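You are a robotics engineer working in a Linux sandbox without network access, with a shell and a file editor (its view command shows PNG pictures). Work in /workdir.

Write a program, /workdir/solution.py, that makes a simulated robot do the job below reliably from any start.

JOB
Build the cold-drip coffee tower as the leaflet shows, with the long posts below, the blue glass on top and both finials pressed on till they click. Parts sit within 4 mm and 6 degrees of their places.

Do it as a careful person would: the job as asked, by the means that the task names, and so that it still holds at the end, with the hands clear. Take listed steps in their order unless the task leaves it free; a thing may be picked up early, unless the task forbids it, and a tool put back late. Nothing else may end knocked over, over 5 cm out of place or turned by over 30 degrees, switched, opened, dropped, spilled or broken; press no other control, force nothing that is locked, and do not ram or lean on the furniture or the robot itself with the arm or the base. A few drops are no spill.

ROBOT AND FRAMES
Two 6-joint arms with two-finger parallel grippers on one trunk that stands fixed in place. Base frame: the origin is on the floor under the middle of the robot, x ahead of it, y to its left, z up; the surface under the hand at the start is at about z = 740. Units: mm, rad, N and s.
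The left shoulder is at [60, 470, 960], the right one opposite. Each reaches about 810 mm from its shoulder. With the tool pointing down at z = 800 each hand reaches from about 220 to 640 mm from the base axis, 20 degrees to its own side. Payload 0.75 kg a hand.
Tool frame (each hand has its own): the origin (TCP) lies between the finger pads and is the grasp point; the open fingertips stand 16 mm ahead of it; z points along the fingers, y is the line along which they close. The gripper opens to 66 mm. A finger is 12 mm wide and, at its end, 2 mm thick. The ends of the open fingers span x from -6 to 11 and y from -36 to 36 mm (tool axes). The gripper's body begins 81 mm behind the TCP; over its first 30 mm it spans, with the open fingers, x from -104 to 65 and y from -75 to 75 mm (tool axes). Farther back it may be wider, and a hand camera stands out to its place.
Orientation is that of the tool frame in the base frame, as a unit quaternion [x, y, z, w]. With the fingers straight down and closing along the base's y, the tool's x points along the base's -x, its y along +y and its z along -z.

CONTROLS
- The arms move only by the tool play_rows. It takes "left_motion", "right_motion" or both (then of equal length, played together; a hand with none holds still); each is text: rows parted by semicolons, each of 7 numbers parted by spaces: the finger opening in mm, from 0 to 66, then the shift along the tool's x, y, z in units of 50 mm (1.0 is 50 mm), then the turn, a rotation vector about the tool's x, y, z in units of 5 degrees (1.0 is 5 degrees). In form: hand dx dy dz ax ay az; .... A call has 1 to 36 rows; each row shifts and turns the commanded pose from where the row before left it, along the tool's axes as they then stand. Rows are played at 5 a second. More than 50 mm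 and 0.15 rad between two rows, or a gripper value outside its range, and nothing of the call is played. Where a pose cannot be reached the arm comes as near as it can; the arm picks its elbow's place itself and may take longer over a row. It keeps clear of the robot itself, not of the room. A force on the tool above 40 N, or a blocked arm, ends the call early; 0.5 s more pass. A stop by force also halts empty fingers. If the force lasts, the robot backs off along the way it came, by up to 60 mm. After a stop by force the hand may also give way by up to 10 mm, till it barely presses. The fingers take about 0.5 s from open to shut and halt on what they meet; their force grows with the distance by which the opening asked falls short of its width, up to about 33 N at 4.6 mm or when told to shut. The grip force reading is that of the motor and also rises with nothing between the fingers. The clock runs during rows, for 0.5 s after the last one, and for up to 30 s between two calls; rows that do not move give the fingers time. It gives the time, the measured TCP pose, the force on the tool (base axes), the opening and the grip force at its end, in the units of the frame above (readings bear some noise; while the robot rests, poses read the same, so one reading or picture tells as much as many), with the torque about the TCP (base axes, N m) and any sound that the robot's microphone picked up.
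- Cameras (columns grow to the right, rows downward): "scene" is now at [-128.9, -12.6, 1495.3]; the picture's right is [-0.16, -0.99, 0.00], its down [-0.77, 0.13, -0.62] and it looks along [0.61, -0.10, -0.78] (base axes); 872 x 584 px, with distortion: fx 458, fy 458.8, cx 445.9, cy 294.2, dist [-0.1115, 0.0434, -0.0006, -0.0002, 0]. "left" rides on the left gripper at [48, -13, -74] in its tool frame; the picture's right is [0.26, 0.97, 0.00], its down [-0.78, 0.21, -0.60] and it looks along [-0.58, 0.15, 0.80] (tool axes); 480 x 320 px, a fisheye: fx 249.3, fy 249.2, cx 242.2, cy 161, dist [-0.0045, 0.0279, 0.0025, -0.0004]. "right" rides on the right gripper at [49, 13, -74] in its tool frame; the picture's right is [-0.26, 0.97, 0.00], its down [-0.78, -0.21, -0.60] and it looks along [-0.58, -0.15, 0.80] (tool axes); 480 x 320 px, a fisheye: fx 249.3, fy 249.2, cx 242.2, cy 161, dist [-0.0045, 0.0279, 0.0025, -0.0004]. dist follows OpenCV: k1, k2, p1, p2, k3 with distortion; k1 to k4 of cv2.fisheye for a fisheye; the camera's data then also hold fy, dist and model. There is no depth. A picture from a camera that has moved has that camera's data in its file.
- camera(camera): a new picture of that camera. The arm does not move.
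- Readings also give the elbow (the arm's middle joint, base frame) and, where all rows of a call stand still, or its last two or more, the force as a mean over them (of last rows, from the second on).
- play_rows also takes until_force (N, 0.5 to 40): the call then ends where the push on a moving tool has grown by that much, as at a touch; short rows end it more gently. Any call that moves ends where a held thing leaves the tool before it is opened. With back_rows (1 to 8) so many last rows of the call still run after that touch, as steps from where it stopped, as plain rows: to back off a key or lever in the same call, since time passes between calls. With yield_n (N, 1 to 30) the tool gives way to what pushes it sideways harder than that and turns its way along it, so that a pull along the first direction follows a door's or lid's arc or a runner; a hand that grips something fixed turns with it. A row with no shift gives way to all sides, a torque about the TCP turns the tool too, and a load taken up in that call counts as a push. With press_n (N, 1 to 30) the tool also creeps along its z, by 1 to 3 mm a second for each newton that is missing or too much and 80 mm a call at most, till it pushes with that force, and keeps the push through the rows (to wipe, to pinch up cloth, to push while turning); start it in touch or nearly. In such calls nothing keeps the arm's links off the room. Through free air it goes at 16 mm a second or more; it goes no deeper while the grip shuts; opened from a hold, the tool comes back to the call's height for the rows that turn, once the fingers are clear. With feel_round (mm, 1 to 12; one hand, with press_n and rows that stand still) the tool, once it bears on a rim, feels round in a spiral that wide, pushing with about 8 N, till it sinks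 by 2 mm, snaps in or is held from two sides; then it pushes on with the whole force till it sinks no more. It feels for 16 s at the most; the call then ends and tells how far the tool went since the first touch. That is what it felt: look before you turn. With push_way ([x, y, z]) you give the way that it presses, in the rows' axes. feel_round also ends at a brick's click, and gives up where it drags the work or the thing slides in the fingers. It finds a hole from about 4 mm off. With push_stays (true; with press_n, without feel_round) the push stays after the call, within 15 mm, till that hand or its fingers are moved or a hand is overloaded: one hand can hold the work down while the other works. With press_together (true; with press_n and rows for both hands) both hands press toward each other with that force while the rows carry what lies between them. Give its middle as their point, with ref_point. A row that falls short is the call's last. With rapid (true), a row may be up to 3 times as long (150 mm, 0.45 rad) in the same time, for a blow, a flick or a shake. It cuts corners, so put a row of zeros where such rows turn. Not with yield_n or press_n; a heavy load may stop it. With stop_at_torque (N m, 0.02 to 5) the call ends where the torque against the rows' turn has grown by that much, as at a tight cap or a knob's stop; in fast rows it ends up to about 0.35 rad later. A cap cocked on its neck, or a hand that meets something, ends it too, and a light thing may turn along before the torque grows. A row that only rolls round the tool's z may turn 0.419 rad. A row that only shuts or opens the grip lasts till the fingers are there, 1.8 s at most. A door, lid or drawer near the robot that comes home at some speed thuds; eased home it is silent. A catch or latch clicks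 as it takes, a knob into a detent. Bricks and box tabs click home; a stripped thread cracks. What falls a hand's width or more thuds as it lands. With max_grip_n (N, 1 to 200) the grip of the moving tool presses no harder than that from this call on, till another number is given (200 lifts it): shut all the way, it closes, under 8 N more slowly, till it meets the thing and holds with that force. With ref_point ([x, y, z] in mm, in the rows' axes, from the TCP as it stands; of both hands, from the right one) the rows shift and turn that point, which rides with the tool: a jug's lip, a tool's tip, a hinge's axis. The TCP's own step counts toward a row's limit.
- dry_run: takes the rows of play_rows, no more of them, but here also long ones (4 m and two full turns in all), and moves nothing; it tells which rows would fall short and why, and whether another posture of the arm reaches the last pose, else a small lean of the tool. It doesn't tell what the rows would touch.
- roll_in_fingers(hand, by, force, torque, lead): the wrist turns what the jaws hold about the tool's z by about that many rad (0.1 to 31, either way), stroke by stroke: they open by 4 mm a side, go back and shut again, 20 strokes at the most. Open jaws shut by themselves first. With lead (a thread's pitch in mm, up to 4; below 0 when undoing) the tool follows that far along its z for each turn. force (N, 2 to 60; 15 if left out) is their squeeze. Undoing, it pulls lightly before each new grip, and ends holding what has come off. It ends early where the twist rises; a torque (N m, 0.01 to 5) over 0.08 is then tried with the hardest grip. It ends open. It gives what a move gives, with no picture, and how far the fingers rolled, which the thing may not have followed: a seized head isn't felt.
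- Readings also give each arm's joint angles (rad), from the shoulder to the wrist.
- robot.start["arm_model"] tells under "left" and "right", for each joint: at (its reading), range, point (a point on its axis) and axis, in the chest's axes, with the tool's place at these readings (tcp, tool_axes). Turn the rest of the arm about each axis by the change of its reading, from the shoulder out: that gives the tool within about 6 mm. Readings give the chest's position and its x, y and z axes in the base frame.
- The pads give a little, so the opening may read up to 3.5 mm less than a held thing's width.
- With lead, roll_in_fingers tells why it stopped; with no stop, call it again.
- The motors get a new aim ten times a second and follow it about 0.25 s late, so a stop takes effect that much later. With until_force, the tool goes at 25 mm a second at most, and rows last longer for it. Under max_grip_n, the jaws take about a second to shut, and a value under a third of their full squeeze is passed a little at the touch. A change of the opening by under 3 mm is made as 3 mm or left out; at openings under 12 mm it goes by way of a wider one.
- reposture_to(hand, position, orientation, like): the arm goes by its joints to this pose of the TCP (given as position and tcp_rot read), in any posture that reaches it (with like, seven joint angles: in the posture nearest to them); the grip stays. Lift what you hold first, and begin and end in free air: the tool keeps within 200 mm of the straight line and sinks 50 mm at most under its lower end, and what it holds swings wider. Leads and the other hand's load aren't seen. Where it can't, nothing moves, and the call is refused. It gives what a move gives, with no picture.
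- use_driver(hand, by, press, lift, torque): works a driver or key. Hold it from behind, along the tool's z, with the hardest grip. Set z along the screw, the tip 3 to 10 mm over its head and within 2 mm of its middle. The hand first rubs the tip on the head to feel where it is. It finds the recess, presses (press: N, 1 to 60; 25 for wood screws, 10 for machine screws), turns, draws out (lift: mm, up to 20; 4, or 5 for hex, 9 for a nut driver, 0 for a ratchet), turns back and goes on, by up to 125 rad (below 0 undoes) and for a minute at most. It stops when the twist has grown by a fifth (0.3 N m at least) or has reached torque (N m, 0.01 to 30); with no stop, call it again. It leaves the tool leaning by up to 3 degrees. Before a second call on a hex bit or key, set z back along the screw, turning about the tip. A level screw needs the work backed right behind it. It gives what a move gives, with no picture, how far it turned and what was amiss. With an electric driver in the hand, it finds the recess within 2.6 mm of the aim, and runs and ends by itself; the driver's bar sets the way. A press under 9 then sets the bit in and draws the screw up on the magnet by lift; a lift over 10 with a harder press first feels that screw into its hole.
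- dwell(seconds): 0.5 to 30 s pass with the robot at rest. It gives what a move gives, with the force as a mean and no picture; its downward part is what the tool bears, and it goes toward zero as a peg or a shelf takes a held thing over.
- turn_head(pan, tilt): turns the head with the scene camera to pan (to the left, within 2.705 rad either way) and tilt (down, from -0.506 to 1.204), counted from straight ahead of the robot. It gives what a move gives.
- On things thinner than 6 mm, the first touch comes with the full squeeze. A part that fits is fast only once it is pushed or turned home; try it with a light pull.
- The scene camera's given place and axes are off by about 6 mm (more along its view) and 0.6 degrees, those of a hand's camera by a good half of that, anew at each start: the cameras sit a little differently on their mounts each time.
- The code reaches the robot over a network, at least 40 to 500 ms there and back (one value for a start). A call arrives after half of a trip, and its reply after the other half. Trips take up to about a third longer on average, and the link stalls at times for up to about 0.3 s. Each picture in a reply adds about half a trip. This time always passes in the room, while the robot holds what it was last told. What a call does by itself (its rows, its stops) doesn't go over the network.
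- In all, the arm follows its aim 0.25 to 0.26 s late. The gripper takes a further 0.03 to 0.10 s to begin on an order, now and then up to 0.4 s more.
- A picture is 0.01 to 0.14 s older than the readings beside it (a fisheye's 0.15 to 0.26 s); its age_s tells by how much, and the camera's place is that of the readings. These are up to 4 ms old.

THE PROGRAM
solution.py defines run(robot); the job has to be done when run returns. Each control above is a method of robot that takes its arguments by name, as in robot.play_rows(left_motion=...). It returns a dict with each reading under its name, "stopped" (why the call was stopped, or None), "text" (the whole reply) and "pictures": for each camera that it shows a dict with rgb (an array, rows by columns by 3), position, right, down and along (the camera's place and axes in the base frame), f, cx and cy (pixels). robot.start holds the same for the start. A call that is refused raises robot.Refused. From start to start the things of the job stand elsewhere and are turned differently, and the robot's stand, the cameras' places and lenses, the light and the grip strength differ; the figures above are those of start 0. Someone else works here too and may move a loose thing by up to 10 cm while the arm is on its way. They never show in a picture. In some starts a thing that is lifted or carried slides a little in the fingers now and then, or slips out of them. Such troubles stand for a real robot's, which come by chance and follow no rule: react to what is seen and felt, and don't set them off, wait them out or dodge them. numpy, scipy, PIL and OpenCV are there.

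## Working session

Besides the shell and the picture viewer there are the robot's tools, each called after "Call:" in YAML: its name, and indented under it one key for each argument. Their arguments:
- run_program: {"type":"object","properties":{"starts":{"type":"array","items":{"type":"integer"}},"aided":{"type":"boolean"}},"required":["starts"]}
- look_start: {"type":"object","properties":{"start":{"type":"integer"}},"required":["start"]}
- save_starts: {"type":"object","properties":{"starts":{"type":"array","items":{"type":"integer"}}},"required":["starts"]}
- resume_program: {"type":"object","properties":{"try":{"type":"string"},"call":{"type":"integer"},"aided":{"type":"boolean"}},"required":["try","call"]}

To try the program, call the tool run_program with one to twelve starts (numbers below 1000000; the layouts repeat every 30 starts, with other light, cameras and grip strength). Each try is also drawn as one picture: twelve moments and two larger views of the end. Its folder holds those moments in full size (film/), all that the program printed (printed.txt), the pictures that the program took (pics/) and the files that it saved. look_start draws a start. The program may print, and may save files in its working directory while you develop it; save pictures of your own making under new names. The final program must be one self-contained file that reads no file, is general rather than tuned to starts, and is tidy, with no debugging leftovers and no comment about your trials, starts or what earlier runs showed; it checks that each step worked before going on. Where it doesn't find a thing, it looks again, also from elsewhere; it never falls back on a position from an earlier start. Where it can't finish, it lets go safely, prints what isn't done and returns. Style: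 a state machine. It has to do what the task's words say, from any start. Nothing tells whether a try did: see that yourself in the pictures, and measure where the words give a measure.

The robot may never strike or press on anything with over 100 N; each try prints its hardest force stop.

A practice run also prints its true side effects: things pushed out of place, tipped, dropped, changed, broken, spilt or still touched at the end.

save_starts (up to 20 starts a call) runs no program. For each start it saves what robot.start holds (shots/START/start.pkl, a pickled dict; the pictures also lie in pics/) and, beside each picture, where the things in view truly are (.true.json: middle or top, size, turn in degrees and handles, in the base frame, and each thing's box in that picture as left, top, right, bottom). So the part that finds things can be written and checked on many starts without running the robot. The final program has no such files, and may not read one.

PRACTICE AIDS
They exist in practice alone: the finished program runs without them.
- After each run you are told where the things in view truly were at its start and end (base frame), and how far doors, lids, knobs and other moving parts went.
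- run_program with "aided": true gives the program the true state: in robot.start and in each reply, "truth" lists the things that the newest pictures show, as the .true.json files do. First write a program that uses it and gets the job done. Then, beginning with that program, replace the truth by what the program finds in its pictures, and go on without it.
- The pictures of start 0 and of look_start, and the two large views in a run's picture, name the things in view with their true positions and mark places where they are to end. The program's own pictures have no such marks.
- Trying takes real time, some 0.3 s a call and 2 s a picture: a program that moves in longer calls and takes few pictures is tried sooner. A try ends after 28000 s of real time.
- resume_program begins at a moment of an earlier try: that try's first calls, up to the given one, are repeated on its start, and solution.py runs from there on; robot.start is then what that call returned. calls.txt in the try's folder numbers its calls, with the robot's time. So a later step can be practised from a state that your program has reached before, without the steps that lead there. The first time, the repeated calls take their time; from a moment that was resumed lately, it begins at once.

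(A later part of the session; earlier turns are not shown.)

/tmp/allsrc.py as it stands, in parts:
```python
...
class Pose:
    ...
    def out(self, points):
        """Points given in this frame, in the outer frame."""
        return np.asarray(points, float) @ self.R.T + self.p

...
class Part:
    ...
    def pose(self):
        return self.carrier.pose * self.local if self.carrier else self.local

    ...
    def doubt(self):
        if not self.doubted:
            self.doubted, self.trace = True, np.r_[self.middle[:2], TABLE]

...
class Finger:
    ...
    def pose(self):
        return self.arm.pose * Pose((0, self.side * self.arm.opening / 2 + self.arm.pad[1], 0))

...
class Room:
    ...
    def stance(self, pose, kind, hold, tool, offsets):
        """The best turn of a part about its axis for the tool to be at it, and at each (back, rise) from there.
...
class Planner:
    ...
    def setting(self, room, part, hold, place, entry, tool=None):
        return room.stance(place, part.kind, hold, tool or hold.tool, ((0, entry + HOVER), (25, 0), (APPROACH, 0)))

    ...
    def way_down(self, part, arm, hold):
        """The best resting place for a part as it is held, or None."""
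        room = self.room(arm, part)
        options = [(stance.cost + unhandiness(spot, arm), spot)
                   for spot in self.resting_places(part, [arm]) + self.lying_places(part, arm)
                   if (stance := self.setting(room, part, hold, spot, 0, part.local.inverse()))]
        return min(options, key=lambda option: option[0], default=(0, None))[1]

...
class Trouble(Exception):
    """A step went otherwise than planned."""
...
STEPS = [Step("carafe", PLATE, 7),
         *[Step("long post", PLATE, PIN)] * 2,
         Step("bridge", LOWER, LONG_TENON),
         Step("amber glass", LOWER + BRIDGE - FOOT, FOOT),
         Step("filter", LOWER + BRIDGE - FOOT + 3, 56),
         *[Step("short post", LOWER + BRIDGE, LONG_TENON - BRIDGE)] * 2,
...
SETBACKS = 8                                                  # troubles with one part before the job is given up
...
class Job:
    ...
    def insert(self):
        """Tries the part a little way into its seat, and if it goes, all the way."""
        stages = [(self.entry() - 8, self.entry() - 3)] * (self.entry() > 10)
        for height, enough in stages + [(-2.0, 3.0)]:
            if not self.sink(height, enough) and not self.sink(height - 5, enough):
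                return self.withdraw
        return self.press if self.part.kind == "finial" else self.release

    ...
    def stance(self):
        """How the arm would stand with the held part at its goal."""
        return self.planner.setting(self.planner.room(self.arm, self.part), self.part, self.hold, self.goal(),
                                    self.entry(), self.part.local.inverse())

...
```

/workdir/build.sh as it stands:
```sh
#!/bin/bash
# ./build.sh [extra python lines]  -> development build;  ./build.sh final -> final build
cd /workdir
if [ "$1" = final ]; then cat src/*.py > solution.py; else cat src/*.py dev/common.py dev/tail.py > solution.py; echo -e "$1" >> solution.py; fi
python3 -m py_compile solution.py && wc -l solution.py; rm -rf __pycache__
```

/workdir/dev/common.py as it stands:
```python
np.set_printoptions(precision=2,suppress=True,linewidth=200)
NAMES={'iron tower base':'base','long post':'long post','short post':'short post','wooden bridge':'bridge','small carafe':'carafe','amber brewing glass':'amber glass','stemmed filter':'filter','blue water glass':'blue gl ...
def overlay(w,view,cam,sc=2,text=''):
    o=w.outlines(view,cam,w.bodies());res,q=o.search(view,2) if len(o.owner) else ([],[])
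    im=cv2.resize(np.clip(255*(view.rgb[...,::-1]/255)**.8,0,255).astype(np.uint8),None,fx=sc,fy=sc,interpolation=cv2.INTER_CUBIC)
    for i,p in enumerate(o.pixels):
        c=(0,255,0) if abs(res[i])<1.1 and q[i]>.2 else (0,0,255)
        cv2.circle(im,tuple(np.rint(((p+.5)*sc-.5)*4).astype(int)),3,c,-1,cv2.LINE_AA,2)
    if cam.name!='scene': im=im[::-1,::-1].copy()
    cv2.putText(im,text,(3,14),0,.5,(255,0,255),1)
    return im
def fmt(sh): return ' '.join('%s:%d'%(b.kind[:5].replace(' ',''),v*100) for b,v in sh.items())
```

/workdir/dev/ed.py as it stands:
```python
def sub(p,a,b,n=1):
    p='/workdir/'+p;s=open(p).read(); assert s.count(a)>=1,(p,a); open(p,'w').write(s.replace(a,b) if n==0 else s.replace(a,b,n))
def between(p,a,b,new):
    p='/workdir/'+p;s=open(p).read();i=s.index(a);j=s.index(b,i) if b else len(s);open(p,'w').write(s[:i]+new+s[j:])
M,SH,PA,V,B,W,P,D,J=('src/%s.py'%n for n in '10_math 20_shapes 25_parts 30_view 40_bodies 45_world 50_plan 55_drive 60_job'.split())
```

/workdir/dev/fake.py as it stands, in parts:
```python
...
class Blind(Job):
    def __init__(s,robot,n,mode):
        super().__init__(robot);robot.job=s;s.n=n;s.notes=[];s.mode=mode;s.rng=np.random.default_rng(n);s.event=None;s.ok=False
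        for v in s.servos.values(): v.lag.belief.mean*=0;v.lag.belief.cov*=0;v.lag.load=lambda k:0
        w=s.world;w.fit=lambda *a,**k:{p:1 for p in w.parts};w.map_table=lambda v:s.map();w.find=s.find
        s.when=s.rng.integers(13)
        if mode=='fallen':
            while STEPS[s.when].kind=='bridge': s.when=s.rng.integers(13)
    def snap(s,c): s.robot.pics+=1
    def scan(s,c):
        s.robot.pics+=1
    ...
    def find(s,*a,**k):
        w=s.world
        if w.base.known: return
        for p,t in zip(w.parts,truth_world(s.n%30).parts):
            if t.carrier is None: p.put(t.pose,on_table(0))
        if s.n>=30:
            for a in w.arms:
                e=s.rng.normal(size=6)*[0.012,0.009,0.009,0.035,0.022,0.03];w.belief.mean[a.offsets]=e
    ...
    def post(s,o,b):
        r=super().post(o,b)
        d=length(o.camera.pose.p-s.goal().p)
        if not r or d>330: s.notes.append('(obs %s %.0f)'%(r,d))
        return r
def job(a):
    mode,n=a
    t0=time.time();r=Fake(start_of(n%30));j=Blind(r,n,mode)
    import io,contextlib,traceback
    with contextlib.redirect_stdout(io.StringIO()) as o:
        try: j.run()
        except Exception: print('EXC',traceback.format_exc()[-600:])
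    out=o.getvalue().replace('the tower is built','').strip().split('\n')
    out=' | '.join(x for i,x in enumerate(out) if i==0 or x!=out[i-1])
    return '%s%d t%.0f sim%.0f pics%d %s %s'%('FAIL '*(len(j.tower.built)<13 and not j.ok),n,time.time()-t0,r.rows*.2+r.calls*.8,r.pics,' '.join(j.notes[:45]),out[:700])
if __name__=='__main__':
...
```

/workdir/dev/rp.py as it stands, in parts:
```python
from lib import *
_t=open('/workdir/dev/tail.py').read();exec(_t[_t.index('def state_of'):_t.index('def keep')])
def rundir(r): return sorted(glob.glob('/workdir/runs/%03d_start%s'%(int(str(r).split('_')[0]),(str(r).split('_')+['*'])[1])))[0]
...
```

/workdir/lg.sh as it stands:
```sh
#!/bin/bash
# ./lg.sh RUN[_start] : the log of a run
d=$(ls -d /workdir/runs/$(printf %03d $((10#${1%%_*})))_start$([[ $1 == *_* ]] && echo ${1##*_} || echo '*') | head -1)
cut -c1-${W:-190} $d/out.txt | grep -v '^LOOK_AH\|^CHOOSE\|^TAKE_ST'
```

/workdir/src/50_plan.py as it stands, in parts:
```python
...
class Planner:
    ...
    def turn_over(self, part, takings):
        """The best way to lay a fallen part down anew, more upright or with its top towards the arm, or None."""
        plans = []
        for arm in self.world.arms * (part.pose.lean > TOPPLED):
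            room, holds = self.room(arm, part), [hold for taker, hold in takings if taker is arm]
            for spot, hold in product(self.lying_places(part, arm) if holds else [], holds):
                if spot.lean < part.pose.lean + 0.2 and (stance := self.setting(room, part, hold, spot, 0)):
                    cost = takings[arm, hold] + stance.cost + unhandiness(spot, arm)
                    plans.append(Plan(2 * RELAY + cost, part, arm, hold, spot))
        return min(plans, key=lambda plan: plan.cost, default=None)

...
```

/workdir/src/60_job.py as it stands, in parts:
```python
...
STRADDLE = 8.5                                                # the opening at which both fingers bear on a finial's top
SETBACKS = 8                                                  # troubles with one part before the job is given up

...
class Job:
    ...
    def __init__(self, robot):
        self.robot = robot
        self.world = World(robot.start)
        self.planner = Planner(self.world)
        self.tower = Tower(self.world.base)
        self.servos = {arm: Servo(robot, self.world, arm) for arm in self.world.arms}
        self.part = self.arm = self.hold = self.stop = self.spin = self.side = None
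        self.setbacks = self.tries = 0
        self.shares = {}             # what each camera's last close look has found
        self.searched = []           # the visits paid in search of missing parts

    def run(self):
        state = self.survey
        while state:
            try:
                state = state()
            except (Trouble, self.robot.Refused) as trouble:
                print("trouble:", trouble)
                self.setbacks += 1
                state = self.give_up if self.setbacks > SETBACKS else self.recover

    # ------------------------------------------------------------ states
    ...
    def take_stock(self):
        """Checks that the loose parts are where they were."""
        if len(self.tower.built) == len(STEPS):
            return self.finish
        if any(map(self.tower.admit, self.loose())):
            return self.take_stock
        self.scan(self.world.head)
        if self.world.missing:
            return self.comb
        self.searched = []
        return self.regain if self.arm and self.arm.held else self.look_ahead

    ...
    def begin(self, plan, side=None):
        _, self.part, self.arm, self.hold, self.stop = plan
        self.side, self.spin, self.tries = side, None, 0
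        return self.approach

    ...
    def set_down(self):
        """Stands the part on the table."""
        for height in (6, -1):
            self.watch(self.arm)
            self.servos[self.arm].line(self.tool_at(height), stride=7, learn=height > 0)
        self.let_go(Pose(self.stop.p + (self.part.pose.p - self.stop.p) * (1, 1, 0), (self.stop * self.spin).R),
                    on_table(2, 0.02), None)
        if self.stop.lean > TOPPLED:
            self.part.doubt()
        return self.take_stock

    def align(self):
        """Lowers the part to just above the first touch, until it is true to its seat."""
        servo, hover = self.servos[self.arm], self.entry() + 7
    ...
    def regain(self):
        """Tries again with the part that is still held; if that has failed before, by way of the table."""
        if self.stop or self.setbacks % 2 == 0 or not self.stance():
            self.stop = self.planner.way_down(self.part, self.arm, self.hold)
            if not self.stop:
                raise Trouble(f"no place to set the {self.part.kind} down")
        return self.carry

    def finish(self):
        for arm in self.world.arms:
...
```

```bash
cd /workdir && export OMP_NUM_THREADS=1 && cat > /tmp/e.py <<'EOF'
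import sys; sys.path.insert(0,'/workdir/dev')
from ed import *
F='dev/fake.py'
sub(F,"        if w.base.known: return\n","        if w.base.known: return 1\n")
sub(F,"            while STEPS[s.when].kind=='bridge': s.when=s.rng.integers(13)\n","            while STEPS[s.when].kind=='bridge': s.when=s.rng.integers(13)\n            s.when+=s.when in(1,6,9)\n")
sub(F,"traceback.format_exc()[-600:]","traceback.format_exc()[-200:]")
sub(F,"' '.join(j.notes[:45]),out[:700])","' '.join(j.notes[:14 if mode=='fallen' else 45]),out[:230].replace('trouble: ',''))")
sub(F,"        if not r or d>330: s.notes","        if not r or d>450: s.notes")
EOF
python3 /tmp/e.py; cd dev; timeout 570 python3 fake.py fallen 30:110 > /tmp/f1.txt; grep -c FAIL /tmp/f1.txt; wc -l /tmp/f1.txt; cut -c1-230 /tmp/f1.txt | sed 's/ sim[0-9]* pics[0-9]*//'
```

```text
3
80 /tmp/f1.txt
30 t8 <<long post at [614. 122.] lean 90 top -130>> sho:L20~0 lon:L80~0 lon:R30 
31 t5 <<short post at [505. 188.] lean 90 top 0>> sho:L70~0 sho:L20 
32 t4 <<blue glass at [ 471. -334.] lean 90 top -150>> blu:R65~0 blu:R20 
33 t4 <<blue glass at [ 622. -214.] lean 90 top -80>> blu:R55~0 blu:R20 
34 t14 <<carafe at [ 563. -181.] lean 89 top 0>> car:R85~89 car:R60~0 car:R20 
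35 t4 <<long post at [527.  41.] lean 90 top 70>> lon:L85~0 lon:L30 
36 t17 <<amber glass at [ 684. -170.] lean 71 top 120>> blu:R20~0 amb:R90~70 amb:R50~0 amb:R20 
37 t5 <<long post at [626. 205.] lean 90 top 100>> lon:L60~0 lon:R40 
38 t7 <<short post at [400.  48.] lean 90 top 120>> sho:L65~0 sho:R20 
39 t21 <<lid at [ 604. -347.] lean 180 top -60>> lid:R140~139 lid:R95~41 lid:R50 
40 t8 <<short post at [568. -52.] lean 90 top 70>> sho:R110~90 sho:R55~0 sho:R20 
41 t14 <<lid at [ 407. -245.] lean 140 top -80>> lid:R95~41 lid:R50 
FAIL 42 t3 <<long post at [620.  19.] lean 90 top -80>> no way to bring the long post to its seat
FAIL 43 t4 <<short post at [ 473. -150.] lean 90 top -170>> no way to bring the short post to its seat
44 t4 <<long post at [471. 358.] lean 90 top 100>> lon:L45~0 lon:L20 
45 t15 <<lid at [ 343. -369.] lean 140 top 10>> lid:R95~41 lid:R30 
46 t5 <<short post at [510. 137.] lean 90 top -120>> sho:L75~0 sho:L30 
47 t6 <<long post at [398. 218.] lean 90 top 60>> lon:L90~0 lon:L30 
48 t6 <<long post at [523. 149.] lean 90 top 140>> lon:L60~0 lon:R30 
49 t11 <<carafe at [ 549. -102.] lean 180 top 80>> car:R130~89 car:R45~0 car:R40 
50 t5 <<finial at [ 433. -172.] lean 87 top -160>> fin:R55~0 fin:R20 
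51 t7 <<amber glass at [400. -59.] lean 90 top -30>> amb:R65~0 amb:R45 
52 t25 <<lid at [ 299. -242.] lean 180 top -170>> lid:R140~139 lid:R95~41 lid:R20 
53 t4 <<finial at [ 386. -254.] lean 87 top -40>> fin:R50~0 fin:R30 
54 t5 <<amber glass at [ 269. -137.] lean 90 top -90>> amb:R60~0 amb:R45 
55 t16 <<lid at [ 483. -237.] lean 140 top 150>> lid:R100~41 lid:R20 
56 t4 <<amber glass at [ 377. -395.] lean 71 top -60>> amb:R45~0 amb:R10 
57 t10 <<carafe at [ 670. -118.] lean 89 top 90>> car:R100~89 car:R65~0 car:L20 
58 t7 <<short post at [531. 148.] lean 90 top 30>> sho:L75~0 sho:R20 
59 t23 <<finial at [ 606. -295.] lean 87 top 80>> fin:R80~87 fin:R55~0 fin:R20 
60 t4 <<long post at [478. 238.] lean 90 top 70>> lon:L60~0 lon:R30 
61 t11 <<filter at [ 545. -152.] lean 99 top 80>> fil:R100~99 fil:R65~0 fil:L30 
62 t11 <<filter at [ 565. -138.] lean 99 top -70>> fil:R120~99 fil:R70~0 fil:R20 
63 t4 <<filter at [ 419. -230.] lean 99 top -60>> fil:R55~0 fil:R20 
64 t5 <<short post at [505.  20.] lean 90 top -160>> sho:L65~0 sho:R30 
65 t4 <<long post at [522. 141.] lean 90 top 110>> lon:L55~0 lon:L20 
66 t15 <<lid at [ 422. -254.] lean 140 top 90>> lid:R95~41 lid:R30 
67 t9 <<finial at [ 447. -241.] lean 180 top 120>> fin:R140~87 fin:R55~0 fin:R20 
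68 t10 <<short post at [424.  18.] lean 90 top -160>> sho:L110~90 sho:L55~0 sho:R20 
69 t5 <<carafe at [ 507. -480.] lean 89 top -110>> car:R50~0 car:R20 
70 t17 <<amber glass at [ 400. -361.] lean 180 top -150>> amb:R130~70 amb:L70~0 amb:R20 
71 t16 <<lid at [ 400. -194.] lean 180 top 120>> lid:R140~139 lid:R95~41 lid:R55 
72 t16 <<lid at [ 533. -250.] lean 140 top -20>> lid:R100~41 lid:R50 
73 t5 <<finial at [ 329. -270.] lean 87 top 110>> fin:R50~0 fin:R20 
74 t4 <<long post at [515. 231.] lean 90 top 60>> lon:L55~0 lon:L20 
75 t5 <<long post at [570.  87.] lean 90 top 80>> lon:L60~0 lon:R30 
76 t12 <<short post at [547. 119.] lean 90 top -40>> sho:L110~90 sho:L65~0 sho:L30 
77 t6 <<carafe at [ 406. -137.] lean 89 top 110>> car:R45~0 car:L30 
78 t10 <<finial at [328.  12.] lean 87 top -30>> fin:R55~0 fin:R30 
79 t10 <<long post at [580. 186.] lean 90 top 100>> fin:L10~0 lon:L65~0 lon:L30 
80 t11 <<blue glass at [ 497. -303.] lean 180 top -170>> blu:R130~90 blu:R55~0 blu:R30 
81 t13 <<carafe at [ 583. -181.] lean 180 top 110>> car:R130~89 car:R70~0 car:R30 
82 t33 <<finial at [530.  -7.] lean 87 top -90>> fin:L120~87 fin:L70~87 fin:L55~0 fin:R20 
83 t12 <<finial at [334.  31.] lean 87 top -140>> fin:L55~0 fin:R20 
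84 t4 <<finial at [352. 153.] lean 87 top 90>> fin:L50~0 fin:L50 
FAIL 85 t3 <<finial at [526. -54.] lean 180 top -80>> no way to bring the finial to its seat
86 t26 <<lid at [ 453. -262.] lean 180 top -40>> lid:R140~139 lid:R95~41 lid:R20 
87 t10 <<short post at [616. 235.] lean 90 top -80>> sho:L110~90 sho:L70~0 sho:L30 
88 t4 <<short post at [370. 211.] lean 90 top 100>> sho:L60~0 sho:L20 
89 t9 <<blue glass at [ 447. -328.] lean 180 top -100>> blu:R130~90 blu:R55~0 blu:R20 
90 t3 <<amber glass at [379. -89.] lean 71 top -110>> amb:R50~0 amb:R20 
91 t13 <<finial at [346. 147.] lean 180 top -80>> fin:L140~87 fin:L55~0 fin:L20 
92 t4 <<filter at [543. -84.] lean 99 top 180>> fil:R55~0 fil:R20 
93 t16 <<lid at [ 302. -397.] lean 140 top -30>> lid:R95~41 lid:R20 
94 t5 <<carafe at [ 542. -215.] lean 89 top -50>> car:R60~0 car:R20 
95 t7 <<filter at [ 360. -284.] lean 99 top -160>> fil:R80~0 fil:R20 
96 t14 <<finial at [ 569. -268.] lean 87 top 150>> fin:R85~87 fin:R55~0 fin:R30 
97 t12 <<long post at [640. 112.] lean 90 top -40>> sho:L20~0 lon:L130~90 lon:L65~0 lon:R30 
98 t12 <<amber glass at [ 601. -162.] lean 90 top 90>> amb:R95~70 amb:R50~0 amb:R20 
99 t17 <<lid at [ 617. -362.] lean 140 top -30>> lid:R120~139 lid:R95~41 lid:R50 
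100 t6 <<finial at [ 514. -280.] lean 87 top -10>> fin:R110~87 fin:R50~0 fin:R20 
101 t2 <<amber glass at [ 460. -185.] lean 71 top 10>> amb:R55~0 amb:R45 
102 t8 <<filter at [ 358. -195.] lean 99 top 40>> fil:R100~99 fil:R75~0 fil:R30 
103 t4 <<short post at [ 504. -107.] lean 90 top 90>> sho:R75~0 sho:R20 
104 t10 <<finial at [460.  -9.] lean 87 top 130>> fin:R100~87 fin:R55~0 fin:L20 
105 t18 <<lid at [ 382. -300.] lean 180 top 170>> lid:R140~139 lid:R95~41 lid:R30 
106 t5 <<short post at [513. 134.] lean 90 top 130>> sho:L55~0 sho:R30 
107 t5 <<long post at [590. 248.] lean 90 top -160>> lon:L90~0 lon:L30 
108 t5 <<carafe at [ 375. -163.] lean 89 top 0>> car:R60~0 car:R30 
109 t6 <<short post at [530. 124.] lean 90 top 30>> sho:L75~0 sho:R50 
```

```bash
cd /workdir && ./build.sh "RESUME=('037_start1','s326_recover')"
```

```text
2384 solution.py
```

Call:
resume_program:
  try: "037_start1"
  call: 326
  aided: true

```text
start 1: the program ran to its end; ended at 679 s after 16 calls; force stops 0; side effects: none; picture: runs/039_start1/film.png
truly, at the start (base frame, mm): iron tower base middle [538.0, 94.0, 759.0], turned -157.0 degrees; long post middle [592.0, 385.0, 817.0], turned -71.0 degrees; short post middle [625.0, 291.0, 797.0], turned -71.0 degrees; wooden bridge middle [322.0, 333.0, 746.0], turned 105.0 degrees; long post middle [608.0, 338.0, 817.0], turned -71.0 degrees; short post middle [641.0, 243.0, 797.0], turned -71.0 degrees; wooden bridge middle [481.0, 331.0, 746.0], turned -85.0 degrees; small carafe middle [608.0, -275.0, 778.0], turned -179.0 degrees; amber brewing glass middle [386.0, -134.0, 769.0], turned -14.0 degrees; stemmed filter middle [441.0, -325.0, 774.0], turned 101.0 degrees; blue water glass middle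 [581.0, -86.0, 780.0], turned -54.0 degrees; wooden lid middle [363.0, 22.0, 755.0], turned 29.0 degrees; brass finial middle [312.0, 157.0, 752.0], turned -140.0 degrees; brass finial middle [455.0, -89.0, 752.0], turned 172.0 degrees; peg board middle [617.0, 314.0, 752.0], turned -71.0 degrees
truly, at the end (base frame, mm): iron tower base middle [538.0, 94.0, 759.0], turned -157.0 degrees; long post middle [601.0, 121.0, 827.0], turned -95.0 degrees; short post middle [601.0, 121.0, 924.0], turned -85.0 degrees; wooden bridge middle [539.0, 94.0, 954.0], turned 23.0 degrees; long post middle [476.0, 67.0, 827.0], turned -103.0 degrees; short post middle [476.0, 67.0, 924.0], turned -92.0 degrees; wooden bridge middle [539.0, 93.0, 871.0], turned 23.0 degrees; small carafe middle [539.0, 95.0, 798.0], turned -83.0 degrees; amber brewing glass middle [539.0, 93.0, 886.0], turned 16.0 degrees; stemmed filter middle [539.0, 94.0, 895.0], turned 130.0 degrees; blue water glass middle [576.0, 16.0, 777.0], turned -46.0 degrees; wooden lid middle [363.0, 22.0, 755.0], turned 29.0 degrees; brass finial middle [476.0, 67.0, 973.0], turned -92.0 degrees; brass finial middle [601.0, 121.0, 973.0], turned -177.0 degrees
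trouble: no way to bring the blue glass to its seat
trouble: no way to bring the blue glass to its seat
trouble: no way to bring the blue glass to its seat
trouble: no way to bring the blue glass to its seat
trouble: no way to bring the blue glass to its seat
trouble: no way to bring the blue glass to its seat
trouble: no way to bring the blue glass to its seat
trouble: no way to bring the blue glass to its seat
not done: blue glass, lid
```

```bash
cd /workdir && W=170 ./lg.sh 39 | head -90
```

```text
RECOVER [11] call 326 t 0 real 8 
   328 592s mv R to [ 559.  -26. 1022.] err [ 1.4  0.3 15.4] dq [ -1 -15 -11  12  -2 -15] F [8 6 0] w 66.1 g 0
   329 look R  | mean 89 of 5 
      find blue glass right fallen True was False 0 -> 0 False cpu 0.1
   330 look S  | mean 96 of 14 
      find blue glass scene fallen True was False 0 -> 94 (array([596.1, -16.4, 760. ]), 67) cpu 1.6
COMB [11] call 330 t 592 real 19 
   331 600s mv R to [547. -37. 866.] err [ 2.7  1.6 12.8] dq [  0 -17  -6  -3  -2   4] F [-11  -9   0] w 66.1 g 0
   332 look R blue  96 | err [6.8 2.  1.2] tilt 62 | mean 96 of 12 
      find blue glass right fallen True was [595.9 -15.2 760.1] 96 -> 96 False cpu 0.0
   333 look S blue  96 | err [6.9 2.2 1. ] tilt 62 | mean 92 of 14 
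## trouble: no way to bring the blue glass to its seat
RECOVER [11] call 333 t 600 real 39 
   334 look S blue  97 | err [6.9 2.3 0.9] tilt 62 | mean 93 of 14 
## trouble: no way to bring the blue glass to its seat
RECOVER [11] call 334 t 600 real 58 
   335 look S blue  96 | err [6.9 2.4 0.9] tilt 62 | mean 93 of 14 
## trouble: no way to bring the blue glass to its seat
RECOVER [11] call 335 t 600 real 77 
   336 look S blue  96 | err [6.9 2.4 0.8] tilt 62 | mean 93 of 14 
## trouble: no way to bring the blue glass to its seat
RECOVER [11] call 336 t 600 real 96 
   337 look S blue  96 | err [6.9 2.5 0.8] tilt 62 | mean 93 of 14 
## trouble: no way to bring the blue glass to its seat
RECOVER [11] call 337 t 600 real 115 
   338 look S blue  100 | err [6.9 2.5 0.8] tilt 62 | mean 94 of 14 
## trouble: no way to bring the blue glass to its seat
RECOVER [11] call 338 t 600 real 134 
   339 look S blue  100 | err [6.9 2.5 0.8] tilt 62 | mean 93 of 14 
## trouble: no way to bring the blue glass to its seat
RECOVER [11] call 339 t 600 real 152 
   340 look S blue  96 | err [6.9 2.6 0.8] tilt 62 | mean 93 of 14 
## trouble: no way to bring the blue glass to its seat
GIVE_UP [11] call 340 t 600 real 171 
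   341 674s mv L to [ 230.  520. 1020.] err [ 3.9  2.1 -0.6] dq [  7  23 -11 -11  -3   2] F [5 1 2] w 66.1 g 0
   342 679s mv R to [ 230. -520. 1020.] err [-2.1  3.4 -2.4] dq [ 11 -13  15   3  -5  14] F [ 5 -1  2] w 66.1 g 0
## not done: blue glass, lid
END real 191 /workdir/runs/039_start1 True
```

```bash
cd /workdir && export OMP_NUM_THREADS=1 && cat > /tmp/e.py <<'EOF'
import sys; sys.path.insert(0,'/workdir/dev')
from ed import *
sub(P,"if spot.lean < part.pose.lean + 0.2 and (stance := self.setting(room, part, hold, spot, 0)):","if stance := self.setting(room, part, hold, spot, 0):")
sub(J,"SETBACKS = 8                                                  # troubles with one part before the job is given up","SETBACKS = 14                                                 # troubles and stops with one part before giving up")
sub(J,'''                self.setbacks += 1
                state = self.give_up if self.setbacks > SETBACKS else self.recover
''','''                self.setbacks += 1
                state = self.give_up if self.setbacks > SETBACKS else self.recover
''')
sub(J,'''            return self.finish
        if any(map''','''            return self.finish
        if self.setbacks > SETBACKS:
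            return self.give_up
        if any(map''')
sub(J,'''            self.part.doubt()
        return self.take_stock

    def align''','''            self.part.doubt()
        self.setbacks += 1
        return self.take_stock

    def align''')
sub(J,"        if self.stop or self.setbacks % 2 == 0 or not self.stance():\n","        if self.stop or self.retried or not self.stance():\n")
sub(J,'''                raise Trouble(f"no place to set the {self.part.kind} down")
        return self.carry
''','''                raise Trouble(f"no place to set the {self.part.kind} down")
        self.retried = True
        return self.carry
''')
sub(J,"self.side, self.spin, self.tries = side, None, 0","self.side, self.spin, self.tries, self.retried = side, None, 0, False")
sub(J,"        self.setbacks = self.tries = 0\n","        self.setbacks, self.tries, self.retried = 0, 0, False\n")
sub(J,'''        if self.stop or self.retried or not self.stance():
            self.stop = self.planner.way_down(self.part, self.arm, self.hold)
            if not self.stop:
                raise Trouble(f"no place to set the {self.part.kind} down")
''','''        if self.stop or self.retried or not self.stance():
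            self.stop = self.planner.way_down(self.part, self.arm, self.hold) or self.stop
''')
EOF
python3 /tmp/e.py; ./build.sh "RESUME=('037_start1','s326_recover')"
```

```text
2386 solution.py
```

Call:
resume_program:
  try: "037_start1"
  call: 326
  aided: true

```text
start 1: the program ran to its end; ended at 775 s after 94 calls; force stops 0; side effects: none; picture: runs/040_start1/film.png
truly, at the start (base frame, mm): iron tower base middle [538.0, 94.0, 759.0], turned -157.0 degrees; long post middle [592.0, 385.0, 817.0], turned -71.0 degrees; short post middle [625.0, 291.0, 797.0], turned -71.0 degrees; wooden bridge middle [322.0, 333.0, 746.0], turned 105.0 degrees; long post middle [608.0, 338.0, 817.0], turned -71.0 degrees; short post middle [641.0, 243.0, 797.0], turned -71.0 degrees; wooden bridge middle [481.0, 331.0, 746.0], turned -85.0 degrees; small carafe middle [608.0, -275.0, 778.0], turned -179.0 degrees; amber brewing glass middle [386.0, -134.0, 769.0], turned -14.0 degrees; stemmed filter middle [441.0, -325.0, 774.0], turned 101.0 degrees; blue water glass middle [581.0, -86.0, 780.0], turned -54.0 degrees; wooden lid middle [363.0, 22.0, 755.0], turned 29.0 degrees; brass finial middle [312.0, 157.0, 752.0], turned -140.0 degrees; brass finial middle [455.0, -89.0, 752.0], turned 172.0 degrees; peg board middle [617.0, 314.0, 752.0], turned -71.0 degrees
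truly, at the end (base frame, mm): iron tower base middle [538.0, 94.0, 759.0], turned -157.0 degrees; long post middle [601.0, 121.0, 827.0], turned -95.0 degrees; short post middle [601.0, 121.0, 924.0], turned -85.0 degrees; wooden bridge middle [539.0, 94.0, 954.0], turned 23.0 degrees; long post middle [476.0, 67.0, 827.0], turned -103.0 degrees; short post middle [476.0, 67.0, 924.0], turned -92.0 degrees; wooden bridge middle [539.0, 93.0, 871.0], turned 23.0 degrees; small carafe middle [539.0, 95.0, 798.0], turned -83.0 degrees; amber brewing glass middle [539.0, 93.0, 886.0], turned 16.0 degrees; stemmed filter middle [539.0, 94.0, 895.0], turned 130.0 degrees; blue water glass middle [540.0, 93.0, 980.0], turned -91.0 degrees; wooden lid middle [539.0, 94.0, 1028.0], turned 29.0 degrees; brass finial middle [476.0, 67.0, 973.0], turned -92.0 degrees; brass finial middle [601.0, 121.0, 973.0], turned -177.0 degrees
the tower is built
```

```bash
cd /workdir && W=170 ./lg.sh 40 | sed -n 10,80p
```

```text
      find blue glass right fallen True was [595.8 -15.1 760.1] 96 -> 96 False cpu 0.0
   333 look S blue  96 | err [6.8 2.2 1.1] tilt 62 | mean 92 of 14 
APPROACH [11] call 333 t 600 real 38 blue glass right pitch 100 w 58 side 0 stop [ 580. -330.  769.] at [595.8 -15.  759.9]
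   334 613s mv R to [570. -21. 823.] err [ 0.9  1.5 -0.1] dq [  2   6 -13 -13   2  18] F [2 1 2] w 66.1 g 0
   335 look R blue  93 | err [6.9 2.2 0.9] tilt 62 | mean 90 of 13 
      find blue glass right fallen True was [595.6 -15.1 759.8] 93 -> 93 False cpu 0.0
   336 616s mv R to [576.  -1. 802.] err [2.  0.3 2.6] dq [ 0 -1 -5 -8 -3  7] F [-9 -5  2] w 66.1 g 0
   337 look R blue  94 | err [6.8 2.  1.1] tilt 62 | mean 85 of 10 finge:56
      find blue glass right fallen True was [595.4 -15.4 760.2] 94 -> 94 False cpu 0.0
   338 618s mv R to [581.  16. 784.] err [-0.  -0.   1.2] dq [ -1  -6  11  13  -8 -14] F [-10  -7   3] w 66.1 g 0
   339 620s mv R to [581.  16. 784.] err [ 1.3  0.1 -0.1] dq [  0   6 -13 -12   4  13] F [-11  -7   3] w 66.1 g 0
GRASP [11] call 339 t 620 real 64 
   341 623s mv R to [582.  16. 809.] err [-0.4 -0.3  0.3] dq [ 1 -4  7 -1 -4  0] F [12  7 -6] w 59.2 g 32
   342 look R blue  96 | err [6.9 0.4 2. ] tilt 62 | mean 86 of 8 base:28
CARRY [11] call 342 t 623 real 74 
   343 628s mv R to [ 540. -330.  797.] err [ 1.2  0.5 -1. ] dq [-2  7 -9  4  3 -3] F [0 0 1] w 58.9 g 31
SET_DOWN [11] call 343 t 628 real 84 
   344 look R blue  96 off [ 2.9 -0.3 20.5] (2.9) sig [1.  0.6 0.9] lean 89.7 inhand [-20.6   0.1   3.8] | err [9.9 3.1 3.6] tilt 88 | mean 98 of 3 
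   345 631s mv R to [ 539. -329.  782.] err [ 0.4  0.4 -1.1] dq [-2  3 -2  7 -2 -2] F [-2  0  1] w 58.9 g 31
   346 look R blue  93 off [2.3 0.2 5.4] (2.3) sig [0.9 0.6 0.7] lean 89.9 inhand [-20.6   0.1   3.8] | err [10.3  3.3  3.4] tilt 88 | mean 97 of 3 
   347 633s mv R to [ 539. -329.  775.] err [0.3 0.2 5.4] dq [-2 -9 -3  6 11 -3] F [-6 -2 10] w 58.9 g 31
   349 636s mv R to [ 548. -324.  827.] err [0.7 0.7 0.9] dq [ 0  1 -5  2  2 -5] F [ 0  0 -5] w 66.1 g 0
   350 look S blue  11 | err [ 9.3  9.2 -1. ] tilt 90 | mean 87 of 15 blue:11
      seek blue glass 11 -> 100 moved [-1.4 -5.8  0.4] turned 1.7
      find blue glass scene fallen True was [ 578.9 -335.6  769.4] 100 -> 100 False cpu 0.0
COMB [11] call 350 t 636 real 102 
   351 646s mv R to [ 507. -343.  877.] err [ 0.9 -0.5  0.8] dq [-2  1 -5  1  5 -8] F [1 0 3] w 66.1 g 0
   352 look R blue  99 | err [6.8 3.3 1.7] tilt 90 | mean 99 of 3 
      find blue glass right fallen True was [ 577.7 -335.4  771.1] 99 -> 99 False cpu 0.0
   353 look S blue  100 | err [6.6 3.2 1.3] tilt 90 | mean 95 of 15 
APPROACH [11] call 353 t 646 real 119 blue glass right pitch 60 w 58 side 0 stop [ 380. -110.  740.] at [ 577.6 -335.6  770.8]
   354 657s mv R to [ 486. -325.  823.] err [-0.8  0.6 -0.7] dq [ 3  1  2 -6  0  9] F [1 1 3] w 66.1 g 0
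   355 look R blue  89 | err [7.3 3.1 0.9] tilt 90 | mean 96 of 3 
      find blue glass right fallen True was [ 578.3 -335.6  770.8] 89 -> 89 False cpu 0.0
   356 659s mv R to [ 501. -331.  796.] err [-1.8 -0.2 -0.1] dq [  0  -3   2  19   1 -21] F [-4 -2  3] w 66.1 g 0
   357 look R blue  93 | err [7.5 3.2 1. ] tilt 90 | mean 97 of 3 
      find blue glass right fallen True was [ 578.5 -335.5  771.1] 93 -> 93 False cpu 0.0
   358 661s mv R to [ 514. -335.  775.] err [-0.3  0.1 -0.7] dq [ 0  1  2 -5 -3  5] F [-4 -2  3] w 66.1 g 0
GRASP [11] call 358 t 661 real 137 
   360 664s mv R to [ 515. -335.  800.] err [ 0.5 -0.1 -0.8] dq [-2  2  0 -4 -6  1] F [ 4  2 -6] w 59.7 g 32
   361 look R blue  94 | err [8.3 3.2 2.3] tilt 90 | mean 96 of 3 
CARRY [11] call 361 t 664 real 144 
   362 671s mv R to [ 378. -112.  826.] err [1.7 0.1 1.8] dq [ -6  -1  -1 -12  -5   4] F [-1 -1  2] w 59.7 g 33
SET_DOWN [11] call 362 t 671 real 157 
   363 look R blue  87 off [ 2.5  1.2 24.4] (2.8) sig [0.8 0.7 0.4] lean 0.3 inhand [-0.6  0.  -1.3] | err [6.3 2.1 0.4] tilt 1 | mean 94 of 10 
   364 674s mv R to [ 378. -112.  810.] err [ 0.5 -1.2 -0.1] dq [ -5   0   2 -11  -3   4] F [-1 -2  2] w 59.7 g 31
   365 look R blue  90 off [ 0.7 -0.9  5.8] (1.1) sig [0.6 0.6 0.3] lean 0.1 inhand [-0.6  0.  -1.3] | err [ 5.7  2.2 -0.2] tilt 0 | mean 93 of 11 
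   366 676s mv R to [ 378. -112.  803.] err [ 0.3 -0.4  1.2] dq [-2 -3  2 -2 -2 -1] F [-1 -4  5] w 59.7 g 32
   368 679s mv R to [ 346. -147.  832.] err [ 1.6 -0.3  0.9] dq [-4 -2 -2 -3  2 -2] F [ 3  3 -6] w 66.1 g 0
   369 look S blue  100 | err [6.2 2.  0. ] tilt 0 | mean 95 of 15 
APPROACH [11] call 369 t 679 real 177 blue glass left pitch 30 w 58 side 0 stop None at [ 381.2 -110.   740. ]
   370 686s mv R to [ 230. -520. 1020.] err [0.5 0.5 1.3] dq [ 2 -2 -4  2  2 -2] F [ 1  0 -2] w 66.1 g 0
   371 690s mv L to [360. -73. 842.] err [-4.6  1.2 -6.2] dq [  3   2  17  12 -13  -6] F [ 1 -2  3] w 66.1 g 0
   372 look L blue  95 | err [6.4 2.4 0. ] tilt 0 | mean 98 of 4 
   373 692s mv L to [372. -92. 822.] err [-3.2 -0.4 -5. ] dq [  2  11  -8  17  11 -14] F [-5  9  2] w 66.1 g 0
   374 look L blue  98 | err [6.3 2.6 0. ] tilt 0 | mean 98 of 3 
   375 694s mv L to [ 381. -109.  807.] err [-2.2 -0.1 -3.6] dq [ 1  5  1  8 -1 -4] F [-4  8  2] w 66.1 g 0
   376 696s mv L to [ 381. -109.  806.] err [-1.4 -0.5 -0.9] dq [ 1  3 -5  5  6 -4] F [-2  1 -4] w 66.1 g 0
GRASP [11] call 376 t 696 real 198 
   378 698s mv L to [ 381. -108.  831.] err [-0.   0.5 -4.1] dq [ 0  6  1 -2 -3  2] F [ 1 -1 -6] w 58.9 g 32
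   379 look L blue  88 | err [5.6 4.  0.7] tilt 1 | mean 93 of 3 
CARRY [11] call 379 t 698 real 205 
   380 704s mv R to [ 527.    6. 1008.] err [-1.7  0.9  1.7] dq [ 3 -4  1 -2  1  3] F [-8 -6  0] w 66.1 g 0
   381 711s mv L to [ 545.   96. 1049.] err [-1.2 -0.2 -3.3] dq [  2  -4  18  -1 -11   3] F [ 1 -1  2] w 58.9 g 31
ALIGN [11] call 381 t 711 real 233 
   382 look L blue  82 off [-1.2  0.3 39.4] (1.3) sig [0.7 0.5 0.6] lean 0.7 inhand [ 0.4 -0.2 -1.8] | err [4.8 3.2 0.6] tilt 0 | mean 94 of 8 
   383 look R blue  75 off [-0.7 -0.1 38.9] (0.7) sig [0.4 0.4 0.3] lean 0.2 inhand [-0.7  0.1 -0.7] | err [5.8 2.6 1.1] tilt 0 | mean 92 of 12 
   384 714s mv L to [ 545.   97. 1034.] err [-0.2 -0.6 -1.3] dq [ 3  5 -6 -6  6  3] F [ 11 -10   3] w 58.9 g 32
   385 look L blue  81 off [-0.5  0.  26.6] (0.5) sig [0.4 0.3 0.4] lean 0.3 inhand [-0.5  0.1 -0.8] | err [ 6.   2.6 -0.2] tilt 0 | mean 92 of 9 
   386 look R blue  84 off [-0.4  0.  26.7] (0.4) sig [0.3 0.3 0.3] lean 0.4 inhand [-0.8  0.1 -0.7] | err [ 6.2  2.6 -0.1] tilt 0 | mean 94 of 12 
INSERT [11] call 386 t 714 real 249 
```

```bash
cd /workdir && ./build.sh "NDROPS=3" && rm -rf /tmp/src_041 && cp -r src /tmp/src_041
```

```text
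2386 solution.py
```

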